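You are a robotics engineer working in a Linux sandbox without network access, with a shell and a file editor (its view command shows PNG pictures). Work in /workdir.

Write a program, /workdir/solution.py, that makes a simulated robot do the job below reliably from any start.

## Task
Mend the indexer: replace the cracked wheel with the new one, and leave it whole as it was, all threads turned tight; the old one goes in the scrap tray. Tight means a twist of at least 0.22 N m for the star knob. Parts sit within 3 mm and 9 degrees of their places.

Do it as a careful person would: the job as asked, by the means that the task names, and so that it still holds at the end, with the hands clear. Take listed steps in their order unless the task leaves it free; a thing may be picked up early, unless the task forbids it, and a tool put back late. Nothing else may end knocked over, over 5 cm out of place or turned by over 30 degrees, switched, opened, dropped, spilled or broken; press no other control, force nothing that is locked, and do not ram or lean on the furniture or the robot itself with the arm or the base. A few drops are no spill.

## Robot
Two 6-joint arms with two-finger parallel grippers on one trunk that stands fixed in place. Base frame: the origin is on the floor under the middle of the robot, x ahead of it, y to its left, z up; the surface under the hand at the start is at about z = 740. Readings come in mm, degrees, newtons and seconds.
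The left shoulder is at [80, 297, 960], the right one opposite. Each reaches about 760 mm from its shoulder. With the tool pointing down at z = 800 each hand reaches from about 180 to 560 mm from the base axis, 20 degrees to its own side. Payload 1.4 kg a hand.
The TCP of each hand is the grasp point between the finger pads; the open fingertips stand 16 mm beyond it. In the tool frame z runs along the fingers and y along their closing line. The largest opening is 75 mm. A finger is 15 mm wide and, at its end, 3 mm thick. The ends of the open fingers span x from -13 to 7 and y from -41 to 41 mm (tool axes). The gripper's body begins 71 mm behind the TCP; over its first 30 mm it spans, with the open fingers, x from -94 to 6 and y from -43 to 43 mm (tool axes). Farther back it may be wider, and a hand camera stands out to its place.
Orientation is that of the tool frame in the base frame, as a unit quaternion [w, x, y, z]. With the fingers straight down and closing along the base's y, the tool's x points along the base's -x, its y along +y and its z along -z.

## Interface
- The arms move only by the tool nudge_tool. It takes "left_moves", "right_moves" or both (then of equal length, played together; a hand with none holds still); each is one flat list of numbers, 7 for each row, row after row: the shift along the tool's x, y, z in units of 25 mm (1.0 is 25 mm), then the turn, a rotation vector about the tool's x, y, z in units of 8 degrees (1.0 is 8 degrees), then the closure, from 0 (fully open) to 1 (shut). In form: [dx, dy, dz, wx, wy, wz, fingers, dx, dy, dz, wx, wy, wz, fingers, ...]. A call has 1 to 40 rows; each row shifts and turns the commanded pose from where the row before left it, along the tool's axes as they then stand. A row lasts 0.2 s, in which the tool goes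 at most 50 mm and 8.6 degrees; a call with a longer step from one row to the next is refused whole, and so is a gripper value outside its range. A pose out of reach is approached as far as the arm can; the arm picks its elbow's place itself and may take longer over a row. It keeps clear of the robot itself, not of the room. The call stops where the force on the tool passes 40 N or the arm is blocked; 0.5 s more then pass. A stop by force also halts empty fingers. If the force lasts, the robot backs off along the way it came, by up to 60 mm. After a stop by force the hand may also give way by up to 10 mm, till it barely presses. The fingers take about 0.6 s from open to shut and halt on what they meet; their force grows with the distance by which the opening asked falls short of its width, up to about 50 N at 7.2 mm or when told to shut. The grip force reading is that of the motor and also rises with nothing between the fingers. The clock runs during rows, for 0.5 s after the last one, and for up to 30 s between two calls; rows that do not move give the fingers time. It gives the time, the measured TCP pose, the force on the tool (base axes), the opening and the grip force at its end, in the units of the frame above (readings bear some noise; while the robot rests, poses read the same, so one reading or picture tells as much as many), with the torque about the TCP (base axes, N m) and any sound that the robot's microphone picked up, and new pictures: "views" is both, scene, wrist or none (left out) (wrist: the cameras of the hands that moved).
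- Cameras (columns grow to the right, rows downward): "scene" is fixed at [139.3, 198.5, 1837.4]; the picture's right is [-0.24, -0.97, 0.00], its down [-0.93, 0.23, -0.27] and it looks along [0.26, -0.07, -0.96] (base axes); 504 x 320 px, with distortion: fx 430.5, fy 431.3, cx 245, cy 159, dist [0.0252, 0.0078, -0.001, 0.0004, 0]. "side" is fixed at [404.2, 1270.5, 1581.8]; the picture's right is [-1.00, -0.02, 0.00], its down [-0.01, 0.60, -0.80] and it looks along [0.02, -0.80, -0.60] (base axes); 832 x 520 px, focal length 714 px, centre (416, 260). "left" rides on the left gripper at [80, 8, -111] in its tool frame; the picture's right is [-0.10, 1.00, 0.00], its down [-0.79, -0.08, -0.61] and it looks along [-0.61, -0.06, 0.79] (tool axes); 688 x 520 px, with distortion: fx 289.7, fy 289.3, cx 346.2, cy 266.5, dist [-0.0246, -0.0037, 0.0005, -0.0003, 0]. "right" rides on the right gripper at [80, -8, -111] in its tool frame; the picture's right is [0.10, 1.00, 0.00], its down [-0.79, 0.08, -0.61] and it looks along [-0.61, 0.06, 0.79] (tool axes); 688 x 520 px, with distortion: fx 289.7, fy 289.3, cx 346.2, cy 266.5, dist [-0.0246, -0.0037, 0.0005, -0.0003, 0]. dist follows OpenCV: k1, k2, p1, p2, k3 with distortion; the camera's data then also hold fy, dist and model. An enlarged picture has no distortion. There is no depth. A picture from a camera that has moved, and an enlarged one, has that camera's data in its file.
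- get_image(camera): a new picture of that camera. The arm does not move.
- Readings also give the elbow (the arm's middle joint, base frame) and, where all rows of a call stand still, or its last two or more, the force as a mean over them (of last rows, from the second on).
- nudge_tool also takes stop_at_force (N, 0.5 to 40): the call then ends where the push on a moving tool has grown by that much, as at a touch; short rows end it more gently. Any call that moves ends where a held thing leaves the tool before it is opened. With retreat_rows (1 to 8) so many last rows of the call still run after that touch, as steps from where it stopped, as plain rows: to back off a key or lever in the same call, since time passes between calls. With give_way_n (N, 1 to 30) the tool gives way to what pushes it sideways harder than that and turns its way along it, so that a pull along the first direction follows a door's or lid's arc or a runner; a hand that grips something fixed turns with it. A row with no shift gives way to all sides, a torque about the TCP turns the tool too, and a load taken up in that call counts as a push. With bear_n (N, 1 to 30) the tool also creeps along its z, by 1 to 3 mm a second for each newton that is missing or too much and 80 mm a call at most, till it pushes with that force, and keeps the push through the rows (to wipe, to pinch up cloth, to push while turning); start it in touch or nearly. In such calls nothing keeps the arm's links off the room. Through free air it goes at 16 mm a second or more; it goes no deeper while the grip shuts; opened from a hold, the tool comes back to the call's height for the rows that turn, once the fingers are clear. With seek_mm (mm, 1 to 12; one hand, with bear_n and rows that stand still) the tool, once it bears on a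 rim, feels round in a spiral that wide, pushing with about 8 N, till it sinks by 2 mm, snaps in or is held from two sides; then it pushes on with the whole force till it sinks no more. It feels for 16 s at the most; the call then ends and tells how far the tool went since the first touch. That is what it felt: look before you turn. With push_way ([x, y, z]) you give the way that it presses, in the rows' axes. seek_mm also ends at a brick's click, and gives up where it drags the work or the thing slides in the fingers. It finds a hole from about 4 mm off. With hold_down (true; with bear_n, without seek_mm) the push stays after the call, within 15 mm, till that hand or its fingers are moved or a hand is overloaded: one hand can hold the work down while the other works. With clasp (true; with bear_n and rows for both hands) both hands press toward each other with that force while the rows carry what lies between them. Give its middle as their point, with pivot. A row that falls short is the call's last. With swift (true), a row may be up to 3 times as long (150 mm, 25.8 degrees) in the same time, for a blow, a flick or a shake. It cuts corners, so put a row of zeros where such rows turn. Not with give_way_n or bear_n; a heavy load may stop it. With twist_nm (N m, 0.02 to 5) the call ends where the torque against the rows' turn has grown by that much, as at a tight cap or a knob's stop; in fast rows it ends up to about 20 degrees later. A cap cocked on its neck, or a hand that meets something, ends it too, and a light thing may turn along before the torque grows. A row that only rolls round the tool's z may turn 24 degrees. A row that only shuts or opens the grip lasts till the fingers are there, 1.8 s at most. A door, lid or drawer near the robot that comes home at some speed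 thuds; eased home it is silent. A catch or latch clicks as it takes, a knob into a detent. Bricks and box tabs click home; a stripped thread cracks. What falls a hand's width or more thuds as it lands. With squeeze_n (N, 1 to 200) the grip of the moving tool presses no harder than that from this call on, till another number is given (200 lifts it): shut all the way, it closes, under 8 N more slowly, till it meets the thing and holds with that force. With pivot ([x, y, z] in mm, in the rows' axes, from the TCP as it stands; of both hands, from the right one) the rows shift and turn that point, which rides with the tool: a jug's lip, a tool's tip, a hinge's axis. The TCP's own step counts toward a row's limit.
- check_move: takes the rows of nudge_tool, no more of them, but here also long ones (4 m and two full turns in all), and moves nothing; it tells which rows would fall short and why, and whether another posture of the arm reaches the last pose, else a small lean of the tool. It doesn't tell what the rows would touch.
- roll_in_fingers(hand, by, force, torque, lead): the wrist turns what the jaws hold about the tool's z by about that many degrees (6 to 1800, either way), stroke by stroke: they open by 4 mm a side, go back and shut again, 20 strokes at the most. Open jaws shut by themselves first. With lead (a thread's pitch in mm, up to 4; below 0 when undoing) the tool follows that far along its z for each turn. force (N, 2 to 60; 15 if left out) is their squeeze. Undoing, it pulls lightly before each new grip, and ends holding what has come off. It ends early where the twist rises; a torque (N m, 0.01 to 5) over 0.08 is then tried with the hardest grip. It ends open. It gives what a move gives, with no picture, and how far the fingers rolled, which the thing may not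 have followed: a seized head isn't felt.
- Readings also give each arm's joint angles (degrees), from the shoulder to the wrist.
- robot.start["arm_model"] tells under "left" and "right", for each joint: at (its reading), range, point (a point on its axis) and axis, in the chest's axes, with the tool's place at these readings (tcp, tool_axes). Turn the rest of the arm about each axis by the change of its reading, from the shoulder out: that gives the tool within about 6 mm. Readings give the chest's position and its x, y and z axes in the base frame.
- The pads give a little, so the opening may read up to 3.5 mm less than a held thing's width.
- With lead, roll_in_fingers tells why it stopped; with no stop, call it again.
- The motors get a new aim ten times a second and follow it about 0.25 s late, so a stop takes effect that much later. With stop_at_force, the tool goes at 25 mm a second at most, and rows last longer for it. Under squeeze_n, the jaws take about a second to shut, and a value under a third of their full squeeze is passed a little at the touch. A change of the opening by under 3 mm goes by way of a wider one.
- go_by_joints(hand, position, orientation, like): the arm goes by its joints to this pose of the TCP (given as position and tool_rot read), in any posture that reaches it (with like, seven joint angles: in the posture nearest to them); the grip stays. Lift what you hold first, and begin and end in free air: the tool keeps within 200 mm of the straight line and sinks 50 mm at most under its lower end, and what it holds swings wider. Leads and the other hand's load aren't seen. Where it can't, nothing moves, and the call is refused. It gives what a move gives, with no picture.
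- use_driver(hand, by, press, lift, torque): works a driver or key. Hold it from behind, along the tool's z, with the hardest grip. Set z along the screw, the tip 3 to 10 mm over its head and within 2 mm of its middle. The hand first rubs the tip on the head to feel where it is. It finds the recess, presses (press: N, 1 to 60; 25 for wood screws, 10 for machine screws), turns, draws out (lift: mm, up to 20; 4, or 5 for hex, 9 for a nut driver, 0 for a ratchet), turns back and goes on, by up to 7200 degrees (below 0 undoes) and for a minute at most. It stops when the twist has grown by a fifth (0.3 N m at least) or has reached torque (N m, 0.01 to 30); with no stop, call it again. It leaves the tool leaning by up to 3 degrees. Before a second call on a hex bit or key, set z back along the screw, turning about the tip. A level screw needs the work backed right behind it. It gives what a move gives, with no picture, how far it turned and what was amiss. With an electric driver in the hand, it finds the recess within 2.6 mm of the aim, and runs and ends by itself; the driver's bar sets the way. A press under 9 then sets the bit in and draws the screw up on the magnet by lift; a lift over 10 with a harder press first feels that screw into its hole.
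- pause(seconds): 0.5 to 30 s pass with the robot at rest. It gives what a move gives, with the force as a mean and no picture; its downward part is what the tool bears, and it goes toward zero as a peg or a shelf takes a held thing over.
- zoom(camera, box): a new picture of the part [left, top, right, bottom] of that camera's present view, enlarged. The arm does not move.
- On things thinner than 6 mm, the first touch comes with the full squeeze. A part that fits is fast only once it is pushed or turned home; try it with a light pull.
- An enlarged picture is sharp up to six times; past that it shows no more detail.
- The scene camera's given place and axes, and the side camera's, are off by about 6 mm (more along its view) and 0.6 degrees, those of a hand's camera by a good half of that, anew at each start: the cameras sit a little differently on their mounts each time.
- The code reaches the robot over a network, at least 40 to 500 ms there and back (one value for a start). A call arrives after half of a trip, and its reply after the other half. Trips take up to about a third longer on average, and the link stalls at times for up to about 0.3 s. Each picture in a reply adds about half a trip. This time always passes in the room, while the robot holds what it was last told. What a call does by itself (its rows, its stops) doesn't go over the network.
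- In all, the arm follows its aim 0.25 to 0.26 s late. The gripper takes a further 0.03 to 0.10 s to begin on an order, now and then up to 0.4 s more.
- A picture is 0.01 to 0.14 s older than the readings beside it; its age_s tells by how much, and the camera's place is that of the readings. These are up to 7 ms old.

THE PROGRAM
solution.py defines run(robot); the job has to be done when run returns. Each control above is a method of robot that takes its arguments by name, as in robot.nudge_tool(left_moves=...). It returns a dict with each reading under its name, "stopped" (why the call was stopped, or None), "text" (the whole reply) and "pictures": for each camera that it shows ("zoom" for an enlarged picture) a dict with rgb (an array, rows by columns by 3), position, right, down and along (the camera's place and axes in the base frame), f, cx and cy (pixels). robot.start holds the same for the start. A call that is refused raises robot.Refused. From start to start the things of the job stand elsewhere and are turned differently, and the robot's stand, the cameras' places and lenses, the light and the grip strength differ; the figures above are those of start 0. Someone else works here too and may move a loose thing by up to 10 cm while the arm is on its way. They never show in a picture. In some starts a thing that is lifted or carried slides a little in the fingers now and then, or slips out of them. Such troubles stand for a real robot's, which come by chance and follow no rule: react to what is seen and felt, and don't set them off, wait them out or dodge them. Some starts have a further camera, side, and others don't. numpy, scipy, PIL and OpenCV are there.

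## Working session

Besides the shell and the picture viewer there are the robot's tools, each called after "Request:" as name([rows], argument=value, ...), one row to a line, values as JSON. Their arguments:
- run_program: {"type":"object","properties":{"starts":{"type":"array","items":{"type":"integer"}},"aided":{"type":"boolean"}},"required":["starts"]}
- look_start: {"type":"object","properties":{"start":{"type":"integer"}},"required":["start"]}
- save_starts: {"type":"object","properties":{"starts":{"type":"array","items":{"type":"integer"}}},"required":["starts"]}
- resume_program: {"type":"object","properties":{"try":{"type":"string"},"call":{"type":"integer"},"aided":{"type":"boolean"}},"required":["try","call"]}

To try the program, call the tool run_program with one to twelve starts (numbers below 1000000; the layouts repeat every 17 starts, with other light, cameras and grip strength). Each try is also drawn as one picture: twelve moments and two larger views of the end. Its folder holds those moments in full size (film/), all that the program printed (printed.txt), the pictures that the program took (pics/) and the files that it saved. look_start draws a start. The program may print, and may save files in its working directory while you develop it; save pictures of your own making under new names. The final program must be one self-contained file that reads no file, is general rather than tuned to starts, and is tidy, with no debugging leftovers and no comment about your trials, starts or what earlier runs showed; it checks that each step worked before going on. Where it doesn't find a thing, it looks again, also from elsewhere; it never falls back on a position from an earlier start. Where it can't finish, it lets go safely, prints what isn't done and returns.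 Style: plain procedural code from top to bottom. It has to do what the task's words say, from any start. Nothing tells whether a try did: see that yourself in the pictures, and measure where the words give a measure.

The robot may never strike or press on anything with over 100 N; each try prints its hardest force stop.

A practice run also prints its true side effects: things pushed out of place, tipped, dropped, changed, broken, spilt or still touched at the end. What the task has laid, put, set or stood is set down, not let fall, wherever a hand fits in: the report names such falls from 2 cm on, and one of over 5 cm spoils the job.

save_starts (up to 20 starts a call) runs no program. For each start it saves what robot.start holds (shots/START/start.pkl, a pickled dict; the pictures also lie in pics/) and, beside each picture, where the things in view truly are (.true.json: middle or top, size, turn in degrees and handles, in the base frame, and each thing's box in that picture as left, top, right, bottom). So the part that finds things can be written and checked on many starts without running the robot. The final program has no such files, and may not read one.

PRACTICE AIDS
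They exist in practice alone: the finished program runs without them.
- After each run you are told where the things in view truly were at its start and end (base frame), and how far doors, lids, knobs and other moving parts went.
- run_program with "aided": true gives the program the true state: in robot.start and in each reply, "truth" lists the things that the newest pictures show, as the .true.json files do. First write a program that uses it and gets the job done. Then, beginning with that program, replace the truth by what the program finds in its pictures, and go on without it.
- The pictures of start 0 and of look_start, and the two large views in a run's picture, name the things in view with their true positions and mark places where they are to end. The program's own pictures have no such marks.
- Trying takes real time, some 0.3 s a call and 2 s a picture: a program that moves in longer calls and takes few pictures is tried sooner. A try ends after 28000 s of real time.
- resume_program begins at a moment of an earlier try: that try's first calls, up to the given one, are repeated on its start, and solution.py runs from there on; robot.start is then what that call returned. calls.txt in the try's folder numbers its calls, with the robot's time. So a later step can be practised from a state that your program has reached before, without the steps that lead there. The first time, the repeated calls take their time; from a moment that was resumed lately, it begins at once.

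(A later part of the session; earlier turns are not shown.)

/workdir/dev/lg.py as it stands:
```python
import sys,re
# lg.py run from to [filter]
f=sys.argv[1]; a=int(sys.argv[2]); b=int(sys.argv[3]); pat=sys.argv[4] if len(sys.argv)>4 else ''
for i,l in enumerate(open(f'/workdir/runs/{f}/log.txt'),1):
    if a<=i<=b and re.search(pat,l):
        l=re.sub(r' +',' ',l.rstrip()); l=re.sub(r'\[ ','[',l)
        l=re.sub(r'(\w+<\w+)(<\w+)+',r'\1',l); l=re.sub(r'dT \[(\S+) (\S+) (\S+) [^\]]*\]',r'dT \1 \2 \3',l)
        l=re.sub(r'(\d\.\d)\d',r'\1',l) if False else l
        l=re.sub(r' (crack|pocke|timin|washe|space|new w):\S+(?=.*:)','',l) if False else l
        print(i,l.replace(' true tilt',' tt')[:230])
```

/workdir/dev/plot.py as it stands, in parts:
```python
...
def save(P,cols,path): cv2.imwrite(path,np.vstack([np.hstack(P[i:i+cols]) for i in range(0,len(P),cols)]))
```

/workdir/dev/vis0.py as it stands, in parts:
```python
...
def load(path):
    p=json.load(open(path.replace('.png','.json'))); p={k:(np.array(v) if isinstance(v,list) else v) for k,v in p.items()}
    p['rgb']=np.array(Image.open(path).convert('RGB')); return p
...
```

```bash
cd /workdir && python3 dev/lg.py 016_start0 165 204; ls runs/016_start0 | head -30; ls runs/016_start0/film
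```

```text
165 c470 t=708.7 l set_gap<grasp [304.1 283.4 754.7] yaw 14 lean 0.1 F [-0.4, 1.6, 3.9] Tz 0.01 gap 47.6
166 c471 t=713.7 l move<rise [306.2 283.3 913.9] yaw 14 lean 0.4 F [-0.2, 0.5, -3.2] Tz -0.02 gap 47.4
167  fit101 look<check_load dT 0. 0. -0.01 timin:0.57/99 [307.98 283.72 897.97 -75.44 0.42] in [-1.69 -0.08 15.97] ERR [-0.5 -0.9 -2. ] -1.1 tt 0
168  fit102 look<check_load dT -0. 0. -0. timin:0.43/75 [309.16 283.94 898.03 -75.38 25.19] in [-2.88 -0.17 15.92] ERR [-1.3 -1.1 -2.4] -1.0 tt 0
169 c474 t=717.5 l travel<go_over [421.9 162.5 914.2] yaw -14 lean 0.2 F [-6.4, 3.2, -2.5] Tz 0.06 gap 47.4
170  fit103 look<check_load dT 0.01 1.44 1.21 timin:0.54/95 index:0.83/157 new w:0.64/72 pocke:0.89/245 [423.5 163.5 899.47 -103.07 0.12] in [-1.7 -0.03 15.94] ERR [0.7 -0.3 -0.5] -0.7 tt 0
171  fit104 look<check_load dT 0.01 0.02 0.06 timin:0.53/94 index:0.81/158 new w:0.64/72 pocke:0.90/241 [424.77 163.06 897.6 -102.95 1.09] in [-3.03 -0.18 17.87] ERR [1.9 -0.8 -2.4] -0.6 tt 0
172 TROUBLE the timing cam is not seen well in the hand
173 c477 t=722.8 l travel<go_over [293.8 377.6 916.5] yaw 15 lean 0.1 F [4.6, 0.9, 0.2] Tz 0.06 gap 47.4
174 c479 t=726.4 l move<set_down [294.4 372.7 772. ] yaw 15 lean 0.8 F [0.5, 0.3, 1.5] Tz -0.01 gap 47.4
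175  fit105 look<set_down dT -0. -0. -0. timin:0.61/106 [295.83 372.89 756.02 -74.84 0.79] in [-1.65 -0.05 15.98] ERR [-2.6 -1.5 0. ] -0.5 tt 1
176  fit106 look<set_down dT -0. -0. -0. timin:0.61/107 [295.83 372.88 756.03 -74.84 0.8 ] in [-1.64 -0.05 15.98] ERR [-2.6 -1.5 0. ] -0.5 tt 1
177 c482 t=729.5 l move<set_down [293.8 374.1 758.5] yaw 14 lean 0.6 F [0.5, -1.2, 1.7] Tz 0.05 gap 47.4
178 c483 t=730.9 l move<set_down [296.2 375.1 756.4] yaw 14 lean 0.6 F [-3.4, -2.4, 2.7] Tz 0.01 gap 47.4
179 c484 t=732.2 l move<set_down [295.7 375.2 755.7] yaw 14 lean 0.6 F [-0.6, -0.5, 9.8] Tz -0.07 gap 47.4
180 c485 t=733.2 l let_go<set_down [296.2 373.9 756.7] yaw 14 lean 0.6 F [-1.9, -0.6, 0.6] Tz -0.01 gap 47.4
181 c486 t=734.4 l set_gap<let_go [297.6 370.7 757.5] yaw 14 lean 1.1 F [0.0, 0.1, -1.2] Tz -0.02 gap 66.4
182 c487 t=736.2 l move<set_down [300.5 369.7 794.6] yaw 14 lean 1.3 F [-0.7, 0.7, -3.5] Tz -0.02 gap 66.4
183  fit107 look<set_down dT 0.26 0.05 0. timin:0.67/133 [298.19 373.86 740.43 -75.72 0.03] ERR [-2.3 -0.6 0.4] -0.3 tt 0
184  fit108 look<set_down dT 0.16 0.01 -0.01 timin:0.67/133 [298.39 373.87 740.4 -75.67 0.03] ERR [-2.1 -0.6 0.4] -0.3 tt 0
185 c490 t=740.0 l move<rise [302.4 369.3 915. ] yaw 14 lean 1.9 F [-0.5, 0.3, -2.6] Tz -0.01 gap 66.4
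186 c491 t=741.1 l travel<go_over [297.6 371.6 914.7] yaw 14 lean 0.5 F [-4.0, -2.5, -2.2] Tz 0.02 gap 66.4
187 c492 t=742.0 l set_gap<pick [297.5 372.1 914.9] yaw 14 lean 0.3 F [-3.7, -1.1, -1.7] Tz 0.02 gap 66.4
188 c493 t=744.4 l move<pick [295. 373.8 793.7] yaw 14 lean 0.3 F [0.3, -0.2, 1.8] Tz 0.08 gap 66.4
189  fit109 look<pick dT 0.59 -0.12 0.31 timin:0.67/133 [297.42 375.57 739.82 -75.38 0.06] ERR [-3. 1.1 -0.2] -0.0 tt 0
190  fit110 look<pick dT 0.29 0.04 0.17 timin:0.67/134 [297.79 375.62 739.97 -75.39 0.06] ERR [-2.6 1.2 -0. ] -0.0 tt 0
191 c496 t=747.3 l move<pick [298.5 374.5 773.9] yaw 14 lean 0.2 F [0.2, 0.6, 2.0] Tz -0.02 gap 66.4
192 c497 t=748.8 l move<pick [298.8 375.1 761.6] yaw 14 lean 0.2 F [1.1, -0.6, 2.3] Tz 0.0 gap 66.4
193  fit111 look<pick dT -0.33 -0.02 -0.18 timin:0.60/121 [297.83 375.6 740.43 -75.22 0.23] ERR [-2.6 1.1 0.4] 0.2 tt 0
194  fit112 look<pick dT -0.02 0.01 -0.1 timin:0.61/122 [297.81 375.6 740.35 -75.22 0.23] ERR [-2.6 1.1 0.3] 0.2 tt 0
195 c500 t=751.2 l move<settle [298.9 375.4 756.4] yaw 15 lean 0.2 F [0.7, -1.1, 2.2] Tz -0.03 gap 66.4
196 c501 t=752.4 l move<settle [299.1 375.4 756.4] yaw 15 lean 0.2 F [-1.9, -2.2, 3.8] Tz -0.04 gap 66.4
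197 c502 t=753.6 l move<settle [299.1 375.5 756.3] yaw 15 lean 0.2 F [-0.1, -1.3, 3.3] Tz -0.08 gap 66.4
198 c503 t=754.7 l move<settle [298.8 375.5 756.2] yaw 15 lean 0.1 F [-1.3, -1.8, 5.3] Tz -0.08 gap 66.4
199 c504 t=756.3 l set_gap<grasp [298.3 377.1 756. ] yaw 15 lean 0.3 F [0.3, 0.2, 5.4] Tz -0.01 gap 47.6
200 c505 t=761.1 l move<rise [298.5 376.8 912.9] yaw 15 lean 0.4 F [-0.3, -1.0, -4.3] Tz 0.02 gap 47.6
201  fit113 look<check_load dT 0. 0.01 -0. timin:0.61/105 [298.17 376.71 897.08 -75.17 0.45] in [0.42 -0.11 15.77] ERR [-0.3 0.2 -0.9] 0.2 tt 0
202  fit114 look<check_load dT -0. 0.01 0. timin:0.37/67 [302.92 377.95 889.38 -75.54 4.18] in [-4.46 -0.17 23.5 ] ERR [4.2 1.4 -8.6] -0.2 tt 0
203 c508 t=765.6 l travel<go_over [427.3 162.9 913.1] yaw -13 lean 0.4 F [-6.6, 3.2, -2.9] Tz -0.07 gap 47.6
204  fit115 look<check_load dT -0.35 -0.15 -0.52 timin:0.58/101 index:0.82/164 new w:0.69/73 pocke:0.91/242 [426.44 162.75 896.94 -103.09 0.08] in [0.43 -0.09 15.61] ERR [0.7 -1.1 -0.1] -0.7 tt 1
calls.txt
film
film.png
fit056.jpg
fit056.pkl
fit057.jpg
fit057.pkl
fit058.jpg
fit058.pkl
fit059.jpg
fit059.pkl
fit060.jpg
fit060.pkl
fit061.jpg
fit061.pkl
fit062.jpg
fit062.pkl
fit063.jpg
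fit063.pkl
fit064.jpg
fit064.pkl
fit065.jpg
fit065.pkl
fit066.jpg
fit066.pkl
fit067.jpg
fit067.pkl
fit068.jpg
fit068.pkl
fit069.jpg
00_0s.png
01_39s.png
02_79s.png
03_122s.png
04_176s.png
05_249s.png
06_311s.png
07_426s.png
08_589s.png
09_726s.png
10_852s.png
11_985s.png
```

View /workdir/runs/016_start0/fit111.jpg

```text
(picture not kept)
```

```bash
cd /workdir && python3 dev/lg.py 016_start0 150 165
```

```text
150 c456 t=690.5 l move<put_on [426.8 161.8 866.9] yaw -28 lean 0.9 F [0.5, 0.2, -2.5] Tz 0.01 gap 51.6
151  fit96 look<put_on dT -0.24 -0.48 -1.1 pocke:0.92/327 index:0.86/228 new w:0.79/121 [425.12 162.01 821.42 -103.45 0.29] ERR [0.4 -0.8 0.9] -0.1 tt 0
152 STATE 10 call 458
153 ===== putting on the timing cam cpu 36
154 c459 t=693.7 l move<rise [426.3 161.7 916. ] yaw -28 lean 1.4 F [0.5, -1.1, -1.4] Tz 0.03 gap 51.6
155 c460 t=696.3 l travel<go_over [309.1 285. 916.3] yaw 15 lean 0.1 F [4.5, -0.3, 0.4] Tz -0.01 gap 51.6
156 c461 t=697.4 l set_gap<pick [309.9 285.6 916.7] yaw 15 lean 0.4 F [5.4, -0.7, 1.6] Tz -0.04 gap 65.6
157 c462 t=700.0 l move<pick [305.2 285.5 792.1] yaw 15 lean 0.6 F [0.6, -0.1, 1.7] Tz 0.01 gap 65.6
158  fit97 look<pick dT -0.07 0.03 0.01 timin:0.39/77 [308.38 284.14 738.73 -74.88 0.02] ERR [-1.1 -0.4 -1.3] -0.5 tt 0
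159  fit98 look<pick dT 0.31 -0. 0.13 timin:0.66/133 [305.34 283.22 738.8 -75.26 0.05] ERR [-4.1 -1.3 -1.2] -0.9 tt 0
160 c465 t=702.9 l move<pick [304.9 284.8 773.2] yaw 15 lean 0.1 F [0.0, -0.1, 2.3] Tz -0.04 gap 65.6
161 c466 t=704.5 l move<pick [306.1 283.6 757.9] yaw 15 lean 0.1 F [-1.2, -0.4, 1.9] Tz -0.01 gap 65.6
162  fit99 look<pick dT -0.1 0.94 -0.05 timin:0.64/129 [305.39 282.98 739.04 -75.4 0.3 ] ERR [-4. -1.6 -1. ] -1.0 tt 0
163  fit100 look<pick dT -0.01 0.11 -0.03 timin:0.63/128 [305.38 283.08 739. -75.39 0.29] ERR [-4.1 -1.5 -1. ] -1.0 tt 0
164 c469 t=707.0 l move<settle [304.9 282.9 754.8] yaw 14 lean 0.1 F [-0.3, 1.4, 1.5] Tz -0.06 gap 65.6
165 c470 t=708.7 l set_gap<grasp [304.1 283.4 754.7] yaw 14 lean 0.1 F [-0.4, 1.6, 3.9] Tz 0.01 gap 47.6
```

```bash
cd /workdir && python3 dev/lg.py 013_start0 149 246 | cut -c1-200; ls runs/013_start0/film
```

```text
149 ===== taking off the washer cpu 57
150 c163 t=283.1 l move<rise [458.7 330.9 914.6] yaw -0 lean 0.1 F [-0.9, -0.2, -2.5] Tz 0.01 gap 55.6
151 c164 t=285.4 l travel<go_over [420.9 160.2 915.1] yaw 1 lean 0.2 F [7.4, -1.5, 1.0] Tz -0.05 gap 55.6
152 c165 t=286.6 l set_gap<pick [420.8 160.3 915.6] yaw 1 lean 0.5 F [6.8, -1.7, 1.5] Tz -0.08 gap 49.7
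153 c166 t=287.8 l move<pick [424.6 162.8 905.6] yaw 2 lean 0.1 F [-2.4, 0.8, 0.7] Tz -0.01 gap 49.7
154  fit36 look<pick dT -0.31 0.8 0.7 washe:0.94/128 index:0.86/144 crack:0.80/83 pocke:0.87/226 timin:0.95/124 [424.76 161.82 850.21 -103.38 0.09] ERR [-0. 0. 0.2] 0.0 tt 0
155 c169 t=291.5 l move<pick [425.9 160.5 886.3] yaw 2 lean 0.3 F [1.4, -0.9, 1.7] Tz 0.05 gap 49.7
156 c170 t=293.3 l move<pick [425.4 160.8 870.8] yaw 2 lean 0.1 F [-0.4, -0.4, 2.0] Tz 0.01 gap 49.7
157  fit37 look<pick dT 0.02 -0.11 0.48 washe:0.94/128 index:0.94/148 crack:0.87/86 pocke:0.88/188 timin:0.96/120 [424.72 161.8 850.01 -103.38 0.06] ERR [-0.1 -0. 0. ] 0.0 tt 0
158 c173 t=296.2 l move<settle [426.1 161.4 865.3] yaw 2 lean 0.1 F [-0.7, -0.8, 1.2] Tz 0.01 gap 49.7
159 c174 t=297.3 l move<settle [426.4 161.8 865.7] yaw 2 lean 0.2 F [5.9, -2.9, 1.0] Tz 0.01 gap 49.7
160 c175 t=298.5 l move<settle [425.7 161.5 865. ] yaw 2 lean 0.1 F [2.7, -1.3, 2.2] Tz 0.05 gap 49.7
161 c176 t=300.7 l set_gap<grasp [425.2 161.4 865.8] yaw 2 lean 0.2 F [4.7, -0.7, 2.4] Tz 0.0 gap 30.4
162 c177 t=302.9 l move<rise [422.4 163.2 906.9] yaw 2 lean 0.8 F [-0.1, -0.6, -2.4] Tz 0.02 gap 30.4
163 c178 t=304.1 l move<rise [422.2 163.4 913. ] yaw 2 lean 0.8 F [-0.2, -1.0, -3.8] Tz 0.02 gap 30.4
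164  fit38 look<check_load dT -0.04 -0.23 -1.52 washe:0.95/103 index:0.82/154 crack:0.78/81 pocke:0.85/181 timin:0.97/147 [421.47 163.08 896.27 -103.26 0.71] in [0.43 -0.08 15.23] ERR [-0.2 -0.7 0.3] 
165 c181 t=308.4 l travel<go_over [381.6 341.1 915.7] yaw 0 lean 0.3 F [5.7, 0.0, 0.4] Tz 0.05 gap 30.4
166 c183 t=312.1 l move<set_down [378.2 340.1 774. ] yaw -0 lean 0.4 F [-0.2, -0.1, 2.4] Tz 0.04 gap 30.4
167  fit39 look<set_down dT 0. -0. 0. washe:0.93/100 [377.66 340.04 758.76 -105.09 0.54] in [0.47 -0.05 15.24] ERR [-2.1 -1.3 -1.2] 0.0 tt 0
168 c186 t=314.7 l move<set_down [379.7 341.3 757.4] yaw 0 lean 0.2 F [0.1, 0.4, 1.1] Tz 0.01 gap 30.4
169 c187 t=316.1 l move<set_down [379.1 339.3 753.9] yaw -0 lean 0.2 F [-4.7, -0.8, 1.8] Tz 0.02 gap 30.4
170 c188 t=317.5 l move<set_down [379.1 341.1 753.4] yaw 0 lean 0.1 F [-2.0, 0.3, 5.3] Tz -0.01 gap 30.4
171 c189 t=318.4 l let_go<set_down [379. 341.2 754.3] yaw 0 lean 0.1 F [-1.8, -0.9, 0.1] Tz 0.0 gap 30.4
172 c190 t=319.6 l set_gap<let_go [378.9 341.3 754.4] yaw 0 lean 0.1 F [-1.0, -0.7, -0.8] Tz 0.0 gap 50.1
173 c191 t=321.4 l move<set_down [382.2 341.3 793. ] yaw 0 lean 0.5 F [-0.3, -0.6, -3.5] Tz 0.01 gap 50.1
174  fit40 look<set_down dT 0.09 -0. 0.07 washe:0.93/132 [378.62 341.05 739.87 -104.86 0.01] ERR [-1.2 -0.3 -0.1] 0.0 tt 0
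175 STATE 3 call 193
176 ===== taking off the timing cam cpu 62
177 c194 t=324.8 l move<rise [382.2 341.1 914.5] yaw 0 lean 0.7 F [0.0, -0.3, -2.2] Tz 0.01 gap 50.1
178 c195 t=327.4 l travel<go_over [425.4 163.4 914.3] yaw -13 lean 0.2 F [-6.7, 3.3, -1.4] Tz -0.01 gap 50.1
179 c196 t=329.1 l set_gap<pick [425.4 164. 914.6] yaw -13 lean 0.3 F [1.0, 0.1, -0.2] Tz 0.03 gap 65.9
180 c197 t=330.4 l move<pick [422.6 159.7 896.2] yaw -14 lean 0.4 F [0.3, 0.5, 2.1] Tz 0.0 gap 65.9
181  fit41 look<pick dT 0.15 -0.67 0.84 timin:0.80/159 index:0.77/150 crack:0.78/96 pocke:0.81/238 [424.67 161.87 839.12 -102.99 0.19] ERR [-0.1 0. -0.9] -0.6 tt 0
182 c200 t=333.8 l move<pick [424.4 162.5 873.6] yaw -13 lean 0.2 F [1.0, 0.6, 2.4] Tz -0.03 gap 65.9
183 c201 t=335.3 l move<pick [425.6 160.8 858.5] yaw -13 lean 0.1 F [0.3, 0.7, 1.7] Tz -0.02 gap 65.9
184  fit42 look<pick dT 0.15 0.21 0.29 timin:0.99/194 index:0.89/157 crack:0.84/96 pocke:0.87/223 [424.63 161.87 839.56 -103.11 0.14] ERR [-0.1 0. -0.4] -0.7 tt 0
185 c204 t=338.1 l move<settle [425.7 161.7 854.7] yaw -13 lean 0.1 F [2.8, -0.9, 1.8] Tz 0.0 gap 65.9
186 c205 t=339.7 l set_gap<grasp [425.1 162.4 853. ] yaw -13 lean 0.0 F [2.3, -1.8, 0.6] Tz 0.01 gap 47.5
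187 c206 t=342.3 l move<rise [426.1 161.8 911.6] yaw -13 lean 0.5 F [-0.4, -0.1, -3.0] Tz -0.02 gap 47.5
188  fit43 look<check_load dT -0.48 -0.53 -1.24 timin:0.99/168 index:0.88/171 crack:0.78/83 pocke:0.90/252 [426.1 161.07 896.97 -103.04 0.09] in [-0.68 -0.07 13.37] ERR [0.3 -0.8 -1. ] -0.7 tt 1
189 c209 t=346.6 l travel<go_over [307.1 285.1 912.6] yaw 15 lean 0.1 F [4.4, -0.7, 0.4] Tz -0.02 gap 47.5
190 c211 t=350.2 l move<set_down [304. 283.6 771.8] yaw 15 lean 1.3 F [0.3, 1.2, 2.5] Tz 0.01 gap 47.5
191  fit44 look<set_down dT 0. 0. -0.01 timin:0.96/164 [304.38 283.76 758.21 -75.31 1.05] in [-0.72 -0.05 13.53] ERR [-2. -0.8 -2.8] 0.1 tt 1
192 c214 t=352.9 l move<set_down [307.4 284.7 756.1] yaw 15 lean 0.6 F [-0.8, -1.0, 2.3] Tz 0.0 gap 47.5
193 c215 t=354.3 l move<set_down [307.4 284.2 753.1] yaw 15 lean 0.5 F [0.0, -0.9, 6.8] Tz -0.04 gap 47.5
194 c216 t=355.7 l move<set_down [307.4 284.6 752.8] yaw 15 lean 0.5 F [0.7, -0.1, 8.9] Tz -0.04 gap 47.5
195 c217 t=356.7 l let_go<set_down [307.7 284.2 753.9] yaw 15 lean 0.4 F [-0.7, 0.3, 1.9] Tz -0.05 gap 47.5
196 c218 t=357.8 l set_gap<let_go [309.4 281.4 754.6] yaw 15 lean 1.0 F [0.8, -1.4, 0.9] Tz -0.07 gap 66.1
197 c219 t=359.6 l move<set_down [311.2 281.2 791.1] yaw 15 lean 1.1 F [-0.5, -0.5, -3.7] Tz 0.02 gap 66.8
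198  fit45 look<set_down dT 0.04 -0.06 0.33 timin:0.99/199 [308.64 284.49 738.94 -74.96 0.02] ERR [-0.8 0.9 -1.1] -0.6 tt 0
199 STATE 4 call 221
200 ===== taking off the pocket wheel cpu 66
201 c222 t=363.3 l move<rise [311.6 281. 914. ] yaw 15 lean 1.3 F [0.1, -1.0, -2.7] Tz 0.04 gap 66.8
202 c223 t=365.7 l travel<go_over [425. 164.5 912.4] yaw 2 lean 0.2 F [-6.6, 2.7, -1.8] Tz -0.06 gap 66.8
203 c224 t=366.8 l set_gap<pick [424.7 164.7 912.8] yaw 2 lean 0.3 F [-6.2, 2.8, -1.6] Tz -0.06 gap 52.2
204 c225 t=368.2 l move<pick [425. 161.9 883.7] yaw 2 lean 0.2 F [0.7, -0.6, 2.1] Tz -0.01 gap 52.2
205  fit46 look<pick dT 1. 0.24 1.01 pocke:0.92/345 index:0.91/248 crack:0.88/147 [424.76 161.79 821.12 -103.05 0.21] ERR [0. -0. 0.6] -0.7 tt 0
206 c228 t=371.4 l move<pick [425.7 161.3 865.1] yaw 2 lean 0.2 F [-0.3, 1.0, 1.4] Tz 0.0 gap 52.2
207 c229 t=373.1 l move<pick [426.1 161.6 849.5] yaw 2 lean 0.1 F [0.5, 0.1, 2.4] Tz 0.01 gap 52.2
208  fit47 look<pick dT -0.56 0.28 0.22 pocke:0.95/326 index:0.93/228 crack:0.90/139 [424.82 161.75 820.97 -103. 0.22] ERR [0.1 -0.1 0.5] -0.6 tt 0
209 c232 t=375.9 l move<settle [424.4 161.7 843.8] yaw 2 lean 0.2 F [0.4, 0.5, 2.3] Tz -0.05 gap 52.2
210 c233 t=377.5 l set_gap<grasp [424.3 161.7 844. ] yaw 2 lean 0.2 F [2.3, 0.2, 4.5] Tz -0.02 gap 32.4
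211 c234 t=380.3 l move<rise [423.8 162.3 909. ] yaw 2 lean 0.5 F [-0.7, -0.1, -3.4] Tz 0.02 gap 32.4
212  fit48 look<check_load dT -0.02 -0.12 -1.33 pocke:0.94/307 index:0.90/199 crack:0.83/182 space:0.79/63 [423.99 162.16 884.64 -102.9 0.7 ] in [-0.47 -0.08 22.99] ERR [0.3 -0.6 1.1] -0.5 tt 0
213 c237 t=384.8 l travel<go_over [291.5 382.4 913.4] yaw 14 lean 0.5 F [4.4, 0.0, -0.2] Tz 0.02 gap 32.4
214 c239 t=388.0 l move<set_down [287.5 375.7 783.6] yaw 15 lean 0.3 F [-0.2, 0.5, 2.6] Tz -0.02 gap 32.4
215  fit49 look<set_down dT 0. 0. -0. pocke:0.95/311 [287.84 375.73 760.52 -89.56 0.45] in [-0.5 -0.04 23.05] ERR [-3.5 -1.6 0. ] -0.2 tt 1
216 c242 t=390.7 l move<set_down [292. 379.4 764.5] yaw 15 lean 0.2 F [0.1, 0.0, 1.1] Tz 0.05 gap 32.4
217 c243 t=391.8 l move<set_down [293.2 379. 763.1] yaw 15 lean 0.4 F [1.2, 0.7, 4.8] Tz 0.04 gap 32.4
218 c244 t=392.8 l let_go<set_down [293.6 378.3 763.8] yaw 15 lean 0.4 F [-0.6, 0.7, 0.9] Tz -0.06 gap 32.4
219 c245 t=394.0 l set_gap<let_go [293.5 378.7 763.9] yaw 15 lean 0.5 F [0.3, -0.1, -0.6] Tz 0.0 gap 51.7
220 c246 t=395.7 l move<set_down [298. 379.4 802. ] yaw 15 lean 1.2 F [0.1, 0.3, -4.1] Tz -0.05 gap 51.7
221  fit50 look<set_down dT -0.33 -0.25 -0.02 pocke:0.93/371 [294.74 378.3 739.54 -90.16 0.06] ERR [-1.7 -1.1 0. ] -0.8 tt 0
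222 STATE 5 call 248
223 ===== taking off the spacer cpu 70
224 c249 t=399.2 l move<rise [297.4 379.1 915. ] yaw 15 lean 1.4 F [0.2, -0.1, -3.1] Tz 0.0 gap 51.7
225 c250 t=403.4 l travel<go_over [425.1 161.5 914.1] yaw 76 lean 0.4 F [-6.5, 1.6, -1.2] Tz -0.02 gap 51.7
226 c251 t=404.5 l set_gap<pick [425.5 161.5 914.2] yaw 77 lean 0.5 F [-4.3, 1.6, -1.3] Tz -0.05 gap 46.5
227 c252 t=406.1 l move<pick [424.4 161.9 865.5] yaw 77 lean 0.3 F [-1.5, 1.3, 2.1] Tz -0.04 gap 46.5
228  fit51 look<pick dT -0.12 -0.88 1.92 space:0.86/117 index:0.95/205 crack:0.91/266 [424.63 162.05 809.26 -103.38 0.03] ERR [-0.1 -0.8 0.3] 0.0 tt 0
229 c255 t=408.9 l move<pick [426.2 161.4 846.7] yaw 76 lean 0.6 F [-0.3, 1.2, 0.2] Tz -0.02 gap 46.5
230 c256 t=410.6 l move<pick [425.4 162.2 830.3] yaw 77 lean 0.2 F [0.2, 0.3, 1.4] Tz -0.01 gap 46.5
231  fit52 look<pick dT -0.09 -0.22 -0.08 space:0.89/119 index:0.88/184 crack:0.88/219 [424.63 162.2 808.99 -103.38 0.14] ERR [-0.1 -0.6 -0. ] 0.0 tt 0
232 c259 t=413.1 l move<settle [424.1 162. 824.3] yaw 77 lean 0.1 F [1.2, 0.1, 2.1] Tz 0.0 gap 46.5
233 c260 t=414.7 l set_gap<grasp [424.6 161.8 824.1] yaw 77 lean 0.2 F [-1.9, 1.8, 3.1] Tz -0.04 gap 28.1
234 c261 t=417.9 l move<rise [425.1 161.4 911.9] yaw 77 lean 0.3 F [-0.1, -0.2, -1.6] Tz -0.03 gap 28.1
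235  fit53 look<check_load dT -0.65 0.62 -1.16 space:0.88/106 index:0.83/231 crack:0.87/230 [424.42 162.31 895.37 -103.37 0.69] in [-0.32 -0.04 15.36] ERR [0.7 0.5 0.4] 0.0 tt 1
236 c264 t=423.7 l travel<go_over [507.4 295. 916.3] yaw 1 lean 0.1 F [-10.3, -0.6, -3.3] Tz 0.07 gap 28.1
237 c266 t=427.2 l move<set_down [519.2 295. 773.2] yaw -0 lean 0.6 F [-0.2, -0.8, 1.9] Tz 0.03 gap 28.1
238  fit54 look<set_down dT 0. -0. 0.01 space:0.98/118 [519.33 294.85 757.94 179.64 0.61] in [-0.22 -0.08 15.25] ERR [1. 3. -0.1] 0.0 tt 1
239 c269 t=430.0 l move<set_down [522.4 294.4 759.6] yaw -0 lean 0.3 F [0.1, 0.1, 2.3] Tz -0.07 gap 28.1
240 c270 t=431.3 l move<set_down [522.5 295.6 754.9] yaw 0 lean 0.4 F [0.3, 0.3, 2.8] Tz -0.02 gap 28.1
241 c271 t=432.7 l move<set_down [522.7 295.6 754.6] yaw 0 lean 0.4 F [2.3, 0.2, 6.2] Tz 0.01 gap 28.1
242 c272 t=433.6 l let_go<set_down [522.9 295.4 756.2] yaw 0 lean 0.5 F [3.5, 0.2, 1.1] Tz 0.04 gap 28.1
243 c273 t=434.8 l set_gap<let_go [523. 290.8 756.5] yaw 0 lean 1.3 F [1.7, -2.1, 0.9] Tz 0.02 gap 46.8
244 c274 t=436.5 l move<set_down [526.1 289.4 789.9] yaw 0 lean 1.3 F [0.8, 0.4, -2.0] Tz -0.03 gap 46.8
245  fit55 look<set_down dT -0.26 0.15 -0.69 space:0.92/141 [523.13 294.8 741.38 -179.9 0.02] ERR [1.8 2.9 1.4] 0.0 tt 0
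246 STATE 6 call 276
00_0s.png
01_59s.png
02_95s.png
03_158s.png
04_253s.png
05_353s.png
06_555s.png
07_724s.png
08_925s.png
09_1165s.png
10_1390s.png
11_1682s.png
```

View /workdir/runs/016_start0/film.png

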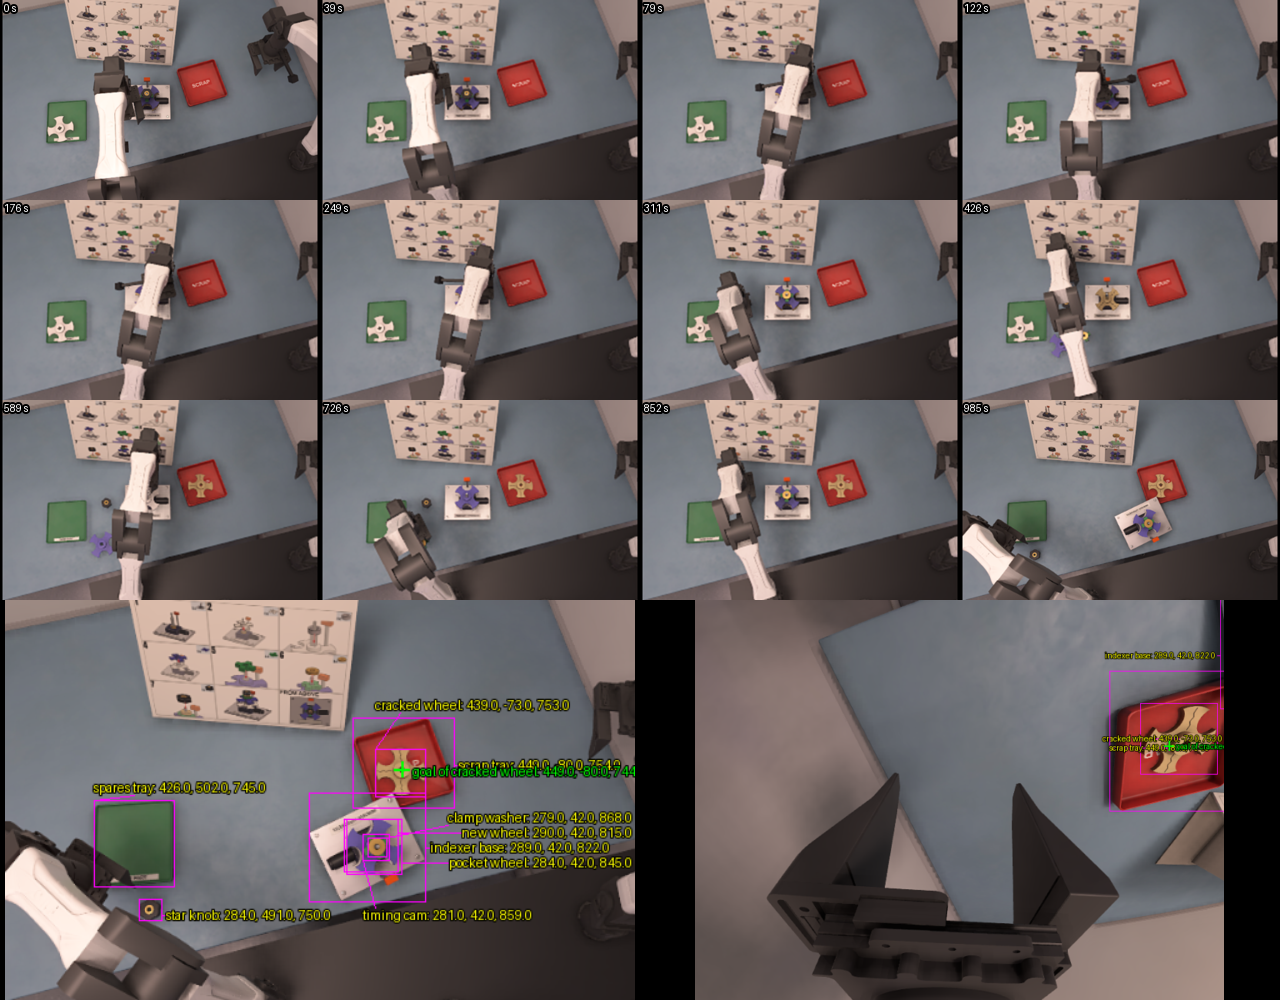

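```bash
cd /workdir && python3 -c "
from PIL import Image
import numpy as np
fs=['runs/013_start0/film/05_353s.png','runs/016_start0/film/07_426s.png','runs/016_start0/film/08_589s.png','runs/013_start0/film/06_555s.png']
ims=[Image.open(f).convert('RGB') for f in fs]
print([i.size for i in ims])
W,H=ims[0].size
out=Image.new('RGB',(1400,1000))
for k,i in enumerate(ims):
    c=i.crop((int(W*.08),int(H*.35),int(W*.58),int(H*.92))).resize((700,500),Image.LANCZOS); out.paste(c,(700*(k%2),500*(k//2)))
out.save('/tmp/m.jpg')
"; ls runs/013_start0/fit0{44,45,49,50,54,55}.jpg
```

```text
[(640, 400), (640, 400), (640, 400), (640, 400)]
runs/013_start0/fit044.jpg
runs/013_start0/fit045.jpg
runs/013_start0/fit049.jpg
runs/013_start0/fit050.jpg
runs/013_start0/fit054.jpg
runs/013_start0/fit055.jpg
```

View /tmp/m.jpg

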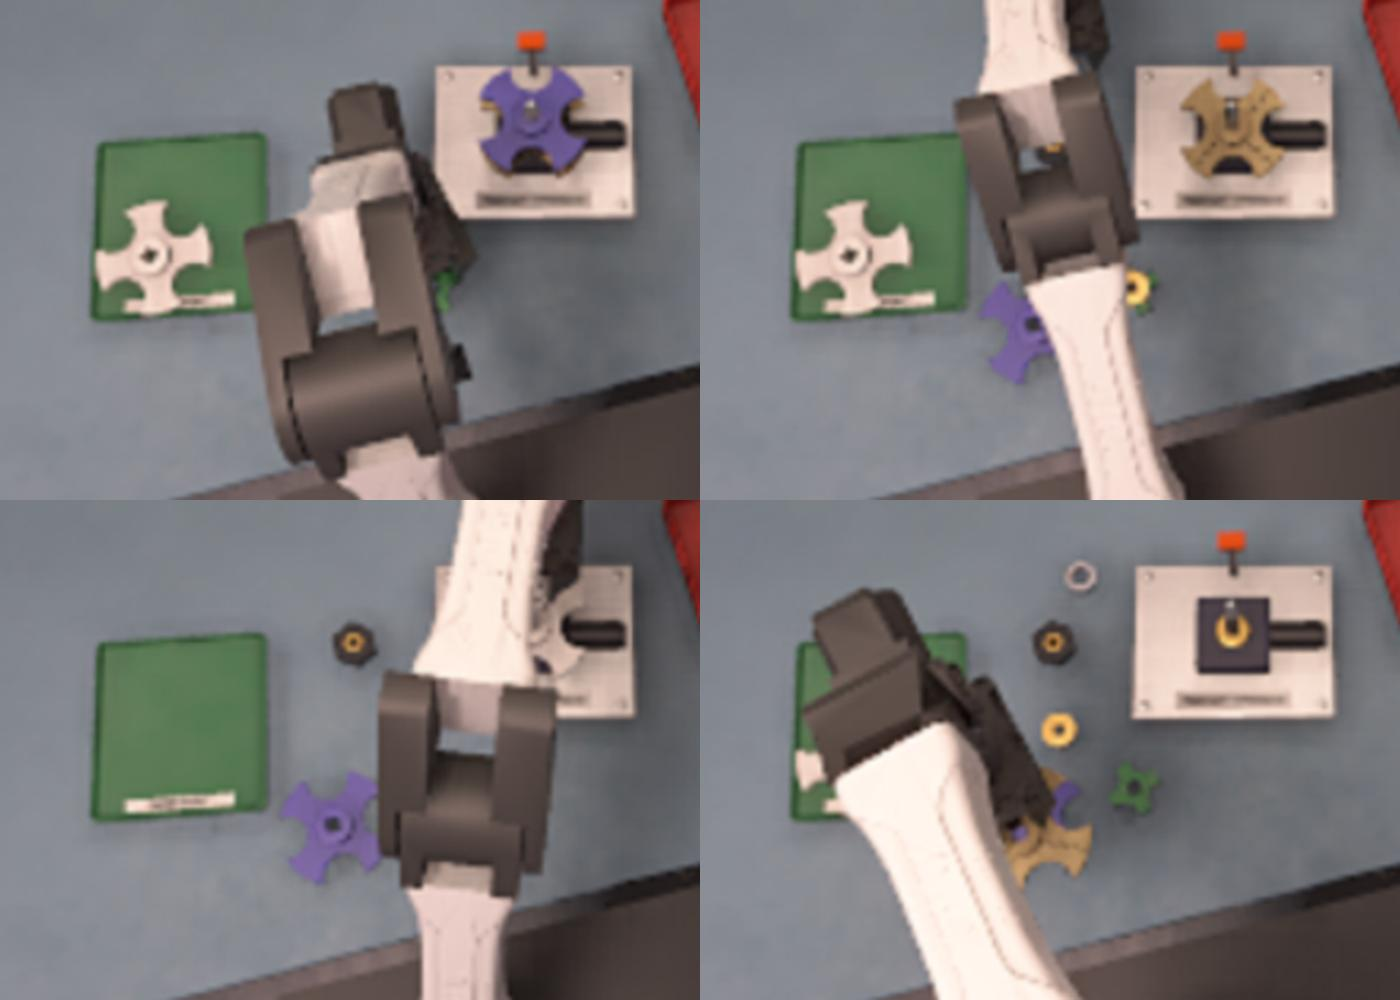

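```bash
cd /workdir && python3 -c "
from PIL import Image
fs=['runs/013_start0/fit040.jpg','runs/013_start0/fit044.jpg','runs/013_start0/fit045.jpg','runs/013_start0/fit049.jpg','runs/013_start0/fit050.jpg','runs/013_start0/fit054.jpg']
out=Image.new('RGB',(1380,700))
for k,f in enumerate(fs):
    i=Image.open(f); i=i.crop((688,0,1376,520)).resize((460,348)); out.paste(i,(460*(k%3),350*(k//3)))
out.save('/tmp/m2.jpg')
"
```

```text
(no output)
```

```bash
cd /workdir && sed -n '603,607p' runs/016_start0/calls.txt | cut -c1-1500; ls runs/016_start0/pics | tail -5; ls runs/016_start0 | grep -v "^fit"; python3 dev/lg.py 013_start0 34 60 | cut -c1-170; python3 dev/lg.py 013_start0 124 140 | cut -c1-170
```

```text
603 892.9 s zoom
604 893.3 s get_image
605 898.5 s nudge_tool
606 899.8 s nudge_tool
607 901.2 s nudge_tool
701_left.png
710_zoom.json
710_zoom.png
711_left.json
711_left.png
calls.txt
film
film.png
log.txt
pics
printed.txt
solution.py
state10.pkl
state11.pkl
state12.pkl
state6.pkl
state7.pkl
state8.pkl
state9.pkl
stateend.pkl
34 ===== taking off the star knob cpu 19
35 c22 t=58.4 l travel<go_over [425.7 164. 913.8] yaw -102 lean 0.7 F [-4.8, 2.7, -0.5] Tz 0.02 gap 75.0
36 c23 t=59.5 l set_gap<grip_knob [427.4 162.9 914. ] yaw -102 lean 0.8 F [-2.5, 0.8, 0.0] Tz 0.02 gap 55.9
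37  fit8 look<grip_knob dT -0.08 0.95 1.81 star :0.92/202 index:0.62/98 crack:0.37/40 pocke:0.28/67 timin:0.54/58 washe:0.58/29 [424.18 160.3 859.45 -103.62 0.87] ERR [-0
38 c27 t=64.0 l move<grip_knob [426.1 161.6 877.5] yaw -103 lean 0.4 F [0.2, 0.5, 1.1] Tz -0.04 gap 55.9
39 c28 t=65.2 l move<swing [424. 161.8 874.5] yaw -104 lean 0.4 F [5.3, -1.2, 0.4] Tz 0.05 gap 55.9
40  fit9 look<grip_knob dT -0.69 -0.31 -1.52 star :0.88/194 index:0.68/96 crack:0.75/81 pocke:0.82/154 timin:0.92/98 washe:0.85/34 [424.91 161.49 858.26 -103.61 0.38] ERR
41 c31 t=68.6 l move<settle [423.3 162.2 874.6] yaw -104 lean 0.5 F [2.5, -0.3, -1.8] Tz -0.05 gap 55.9
42 c32 t=69.8 l move<settle [426.5 161.6 878.5] yaw -104 lean 0.2 F [-0.2, 0.5, -2.6] Tz 0.0 gap 55.9
43 c33 t=71.7 l set_gap<grasp [426.1 162.2 879.1] yaw -103 lean 0.1 F [-1.0, -0.1, 0.6] Tz -0.01 gap 39.6
44 c34 t=75.4 l move<swing [424.6 162.9 878.7] yaw 90 lean 1.0 F [4.3, -0.7, 0.0] Tz -0.04 gap 39.7
45 c35 t=76.4 l let_go<unscrew [424.8 163.9 878.3] yaw 91 lean 1.0 F [2.8, -0.4, 0.5] Tz 0.1 gap 39.7
46 c36 t=77.5 l set_gap<let_go [424.5 163.7 878.2] yaw 90 lean 1.0 F [1.7, -0.5, -0.1] Tz -0.01 gap 55.7
47 c37 t=80.8 l move<swing [421.9 162.4 876.9] yaw -88 lean 0.1 F [4.5, -2.1, 0.6] Tz 0.08 gap 55.7
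48  fit10 look<grip_knob dT 0.4 0.59 -0.74 star :0.91/198 index:0.86/145 crack:0.78/79 pocke:0.88/171 timin:0.92/94 washe:0.89/34 [424.79 161.42 858.15 84.44 0.19] ERR [-
49 c40 t=84.0 l move<swing [424.9 160.7 876.3] yaw -96 lean 0.3 F [5.7, -3.0, -0.7] Tz 0.01 gap 55.7
50  fit11 look<grip_knob dT -0.77 -0.27 -0.1 star :0.92/201 index:0.86/130 crack:0.80/82 pocke:0.89/167 timin:0.93/99 washe:0.86/31 [424.8 161.36 858.07 84.16 0.33] ERR [
51 c43 t=88.4 l set_gap<grasp [424.6 160.5 876.6] yaw -97 lean 0.2 F [6.1, -2.3, 0.6] Tz 0.07 gap 39.7
52 c44 t=92.2 l move<swing [423.8 163.8 877.1] yaw 90 lean 0.3 F [2.9, -0.3, -0.4] Tz -0.07 gap 39.7
53 c45 t=93.3 l let_go<unscrew [424. 165.4 876.2] yaw 90 lean 0.4 F [-1.6, 1.3, 0.2] Tz 0.1 gap 39.7
54 c46 t=94.5 l set_gap<let_go [422.9 165.6 876.8] yaw 90 lean 0.4 F [-1.2, 0.2, -1.0] Tz 0.06 gap 56.0
55 c47 t=97.7 l move<swing [424.4 163.1 876.9] yaw -88 lean 0.2 F [5.8, -2.0, 0.5] Tz 0.04 gap 56.0
56  fit12 look<grip_knob dT 1.26 -0.09 0.62 star :0.90/196 index:0.81/134 crack:0.78/82 pocke:0.84/163 timin:0.94/94 washe:0.79/33 [424.86 161.48 858.86 -96.45 0.14] ERR 
57 c50 t=101.3 l move<swing [425.8 161.6 879.3] yaw -97 lean 0.3 F [5.7, -1.5, -1.4] Tz 0.06 gap 56.0
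58  fit13 look<grip_knob dT -1.19 -0.14 -0.65 star :0.89/196 index:0.60/88 crack:0.80/82 pocke:0.90/173 timin:0.98/106 washe:0.89/34 [424.74 161.49 858.74 -97.21 0.28] ER
59 c53 t=105.5 l set_gap<grasp [425.2 161.5 877.8] yaw -97 lean 0.2 F [5.5, -1.8, 0.6] Tz 0.03 gap 39.8
60 c54 t=109.2 l move<swing [423.3 162.9 878.1] yaw 89 lean 0.5 F [3.1, -0.6, 0.0] Tz -0.06 gap 39.8
124 c133 t=235.3 l set_gap<grasp [425. 159.6 881.8] yaw -107 lean 0.2 F [6.5, -3.2, 1.0] Tz 0.04 gap 39.7
125 c134 t=239.0 l move<swing [423.6 165.3 882.5] yaw 89 lean 0.8 F [2.8, 0.9, -0.2] Tz -0.04 gap 39.7
126 c135 t=240.4 l move<unscrew [422.9 167.4 882.8] yaw 89 lean 1.1 F [-4.6, -1.2, -8.3] Tz 0.1 gap 39.7
127 c136 t=241.4 l let_go<unscrew [423.8 167.6 882.3] yaw 89 lean 1.0 F [-1.1, -0.7, 0.6] Tz 0.06 gap 39.7
128 c137 t=242.5 l set_gap<let_go [422.6 167.8 881.8] yaw 88 lean 1.0 F [-2.5, 0.3, -1.9] Tz 0.02 gap 55.8
129 c138 t=245.7 l move<swing [426.5 162.5 884.4] yaw -91 lean 0.1 F [5.7, -2.0, -0.3] Tz 0.04 gap 55.8
130  fit31 look<grip_knob dT -0.03 -0.02 0.24 star :0.92/200 index:0.81/133 crack:0.77/83 pocke:0.84/162 timin:0.91/96 washe:0.83/48 [424.86 161.73 864.62 78.21 0.15] ERR
131 c141 t=249.1 l move<swing [425.4 163.4 884.2] yaw -102 lean 0.0 F [5.4, -2.7, -0.1] Tz 0.04 gap 55.8
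132  fit32 look<grip_knob dT -0.31 -0.08 -0.22 star :0.90/196 index:0.80/103 crack:0.80/84 pocke:0.89/168 timin:0.90/101 washe:0.82/46 [424.73 161.65 864.41 77.92 0.16] E
133 c144 t=253.2 l set_gap<grasp [425.3 162.9 883.4] yaw -102 lean 0.2 F [2.5, -0.8, 0.0] Tz 0.07 gap 39.6
134 c145 t=256.9 l move<swing [423.7 161.4 884.5] yaw 90 lean 0.2 F [6.1, -0.7, 0.3] Tz -0.03 gap 39.5
135 c146 t=258.3 l move<unscrew [424.4 161.5 892.1] yaw 90 lean 0.1 F [0.0, 1.0, -4.3] Tz 0.02 gap 39.5
136 c147 t=259.9 l move<rise [426.5 161.1 914.1] yaw 90 lean 0.2 F [-0.4, -0.7, -3.2] Tz 0.03 gap 39.5
137  fit33 look<check_load dT 0.41 0.17 0.23 star :0.91/162 index:0.77/126 crack:0.78/80 pocke:0.81/157 timin:0.92/94 washe:0.90/94 [428.13 161.01 895.08 -89.43 0.12] in 
138 c150 t=266.7 l travel<go_over [460.3 336.2 915.1] yaw 0 lean 0.2 F [-8.1, -0.6, -3.3] Tz 0.08 gap 39.5
139 c152 t=270.2 l move<set_down [459. 329.8 782.6] yaw -0 lean 0.0 F [-0.3, 0.8, 1.9] Tz -0.06 gap 39.5
140  fit34 look<set_down dT -0.01 0.01 -0.03 star :0.91/165 [460.64 329.85 762.95 179.45 0.51] in [-1.68 0.03 19.63] ERR [-0.3 0.6 -1.6] -1.2 tt 0
```

```bash
cd /workdir && python3 - <<'E'
import json,glob
f=glob.glob('shots/0/pics/*scene*.true.json')[0]
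d=json.load(open(f))
for t in (d if isinstance(d,list) else d.get('things',d)):
    print({k:v for k,v in t.items() if k not in('box',)})
E
```

```text
{'name': 'indexer base', 'centre': [424.0, 162.0, 806.0], 'size': [190.0, 150.0, 133.0], 'yaw': -104.0, 'tilt': 0, 'foot_top_z': [740.0, 873.0]}
{'name': 'new wheel', 'centre': [401.0, 530.0, 753.0], 'size': [97.0, 97.0, 19.0], 'yaw': -135.0, 'tilt': 0, 'foot_top_z': [744.0, 763.0]}
{'name': 'pocket wheel', 'centre': [424.0, 162.0, 830.0], 'size': [97.0, 97.0, 19.0], 'yaw': -104.0, 'tilt': 0, 'foot_top_z': [821.0, 840.0]}
{'name': 'timing cam', 'centre': [424.0, 162.0, 845.0], 'size': [48.0, 48.0, 10.0], 'yaw': -104.0, 'tilt': 0, 'foot_top_z': [840.0, 850.0]}
{'name': 'clamp washer', 'centre': [424.0, 162.0, 854.0], 'size': [32.0, 32.0, 8.0], 'yaw': -104.0, 'tilt': 0, 'foot_top_z': [850.0, 858.0]}
{'name': 'star knob', 'centre': [424.0, 162.0, 867.0], 'size': [41.0, 41.0, 19.0], 'yaw': -104.0, 'tilt': 0, 'foot_top_z': [858.0, 877.0]}
{'name': 'cracked wheel', 'centre': [424.0, 162.0, 799.0], 'size': [97.0, 97.0, 19.0], 'yaw': -104.0, 'tilt': 0, 'foot_top_z': [790.0, 809.0]}
{'name': 'scrap tray', 'top': [449.0, -80.0, 744.0], 'size': [160.0, 160.0], 'yaw': -88.0}
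{'name': 'scrap tray', 'centre': [449.0, -80.0, 754.0], 'size': [170.0, 170.0, 28.0], 'yaw': -88.0, 'tilt': 0, 'foot_top_z': [740.0, 768.0]}
{'name': 'spares tray', 'centre': [426.0, 502.0, 745.0], 'size': [160.0, 170.0, 10.0], 'yaw': -100.0, 'tilt': 0, 'foot_top_z': [740.0, 750.0]}
```

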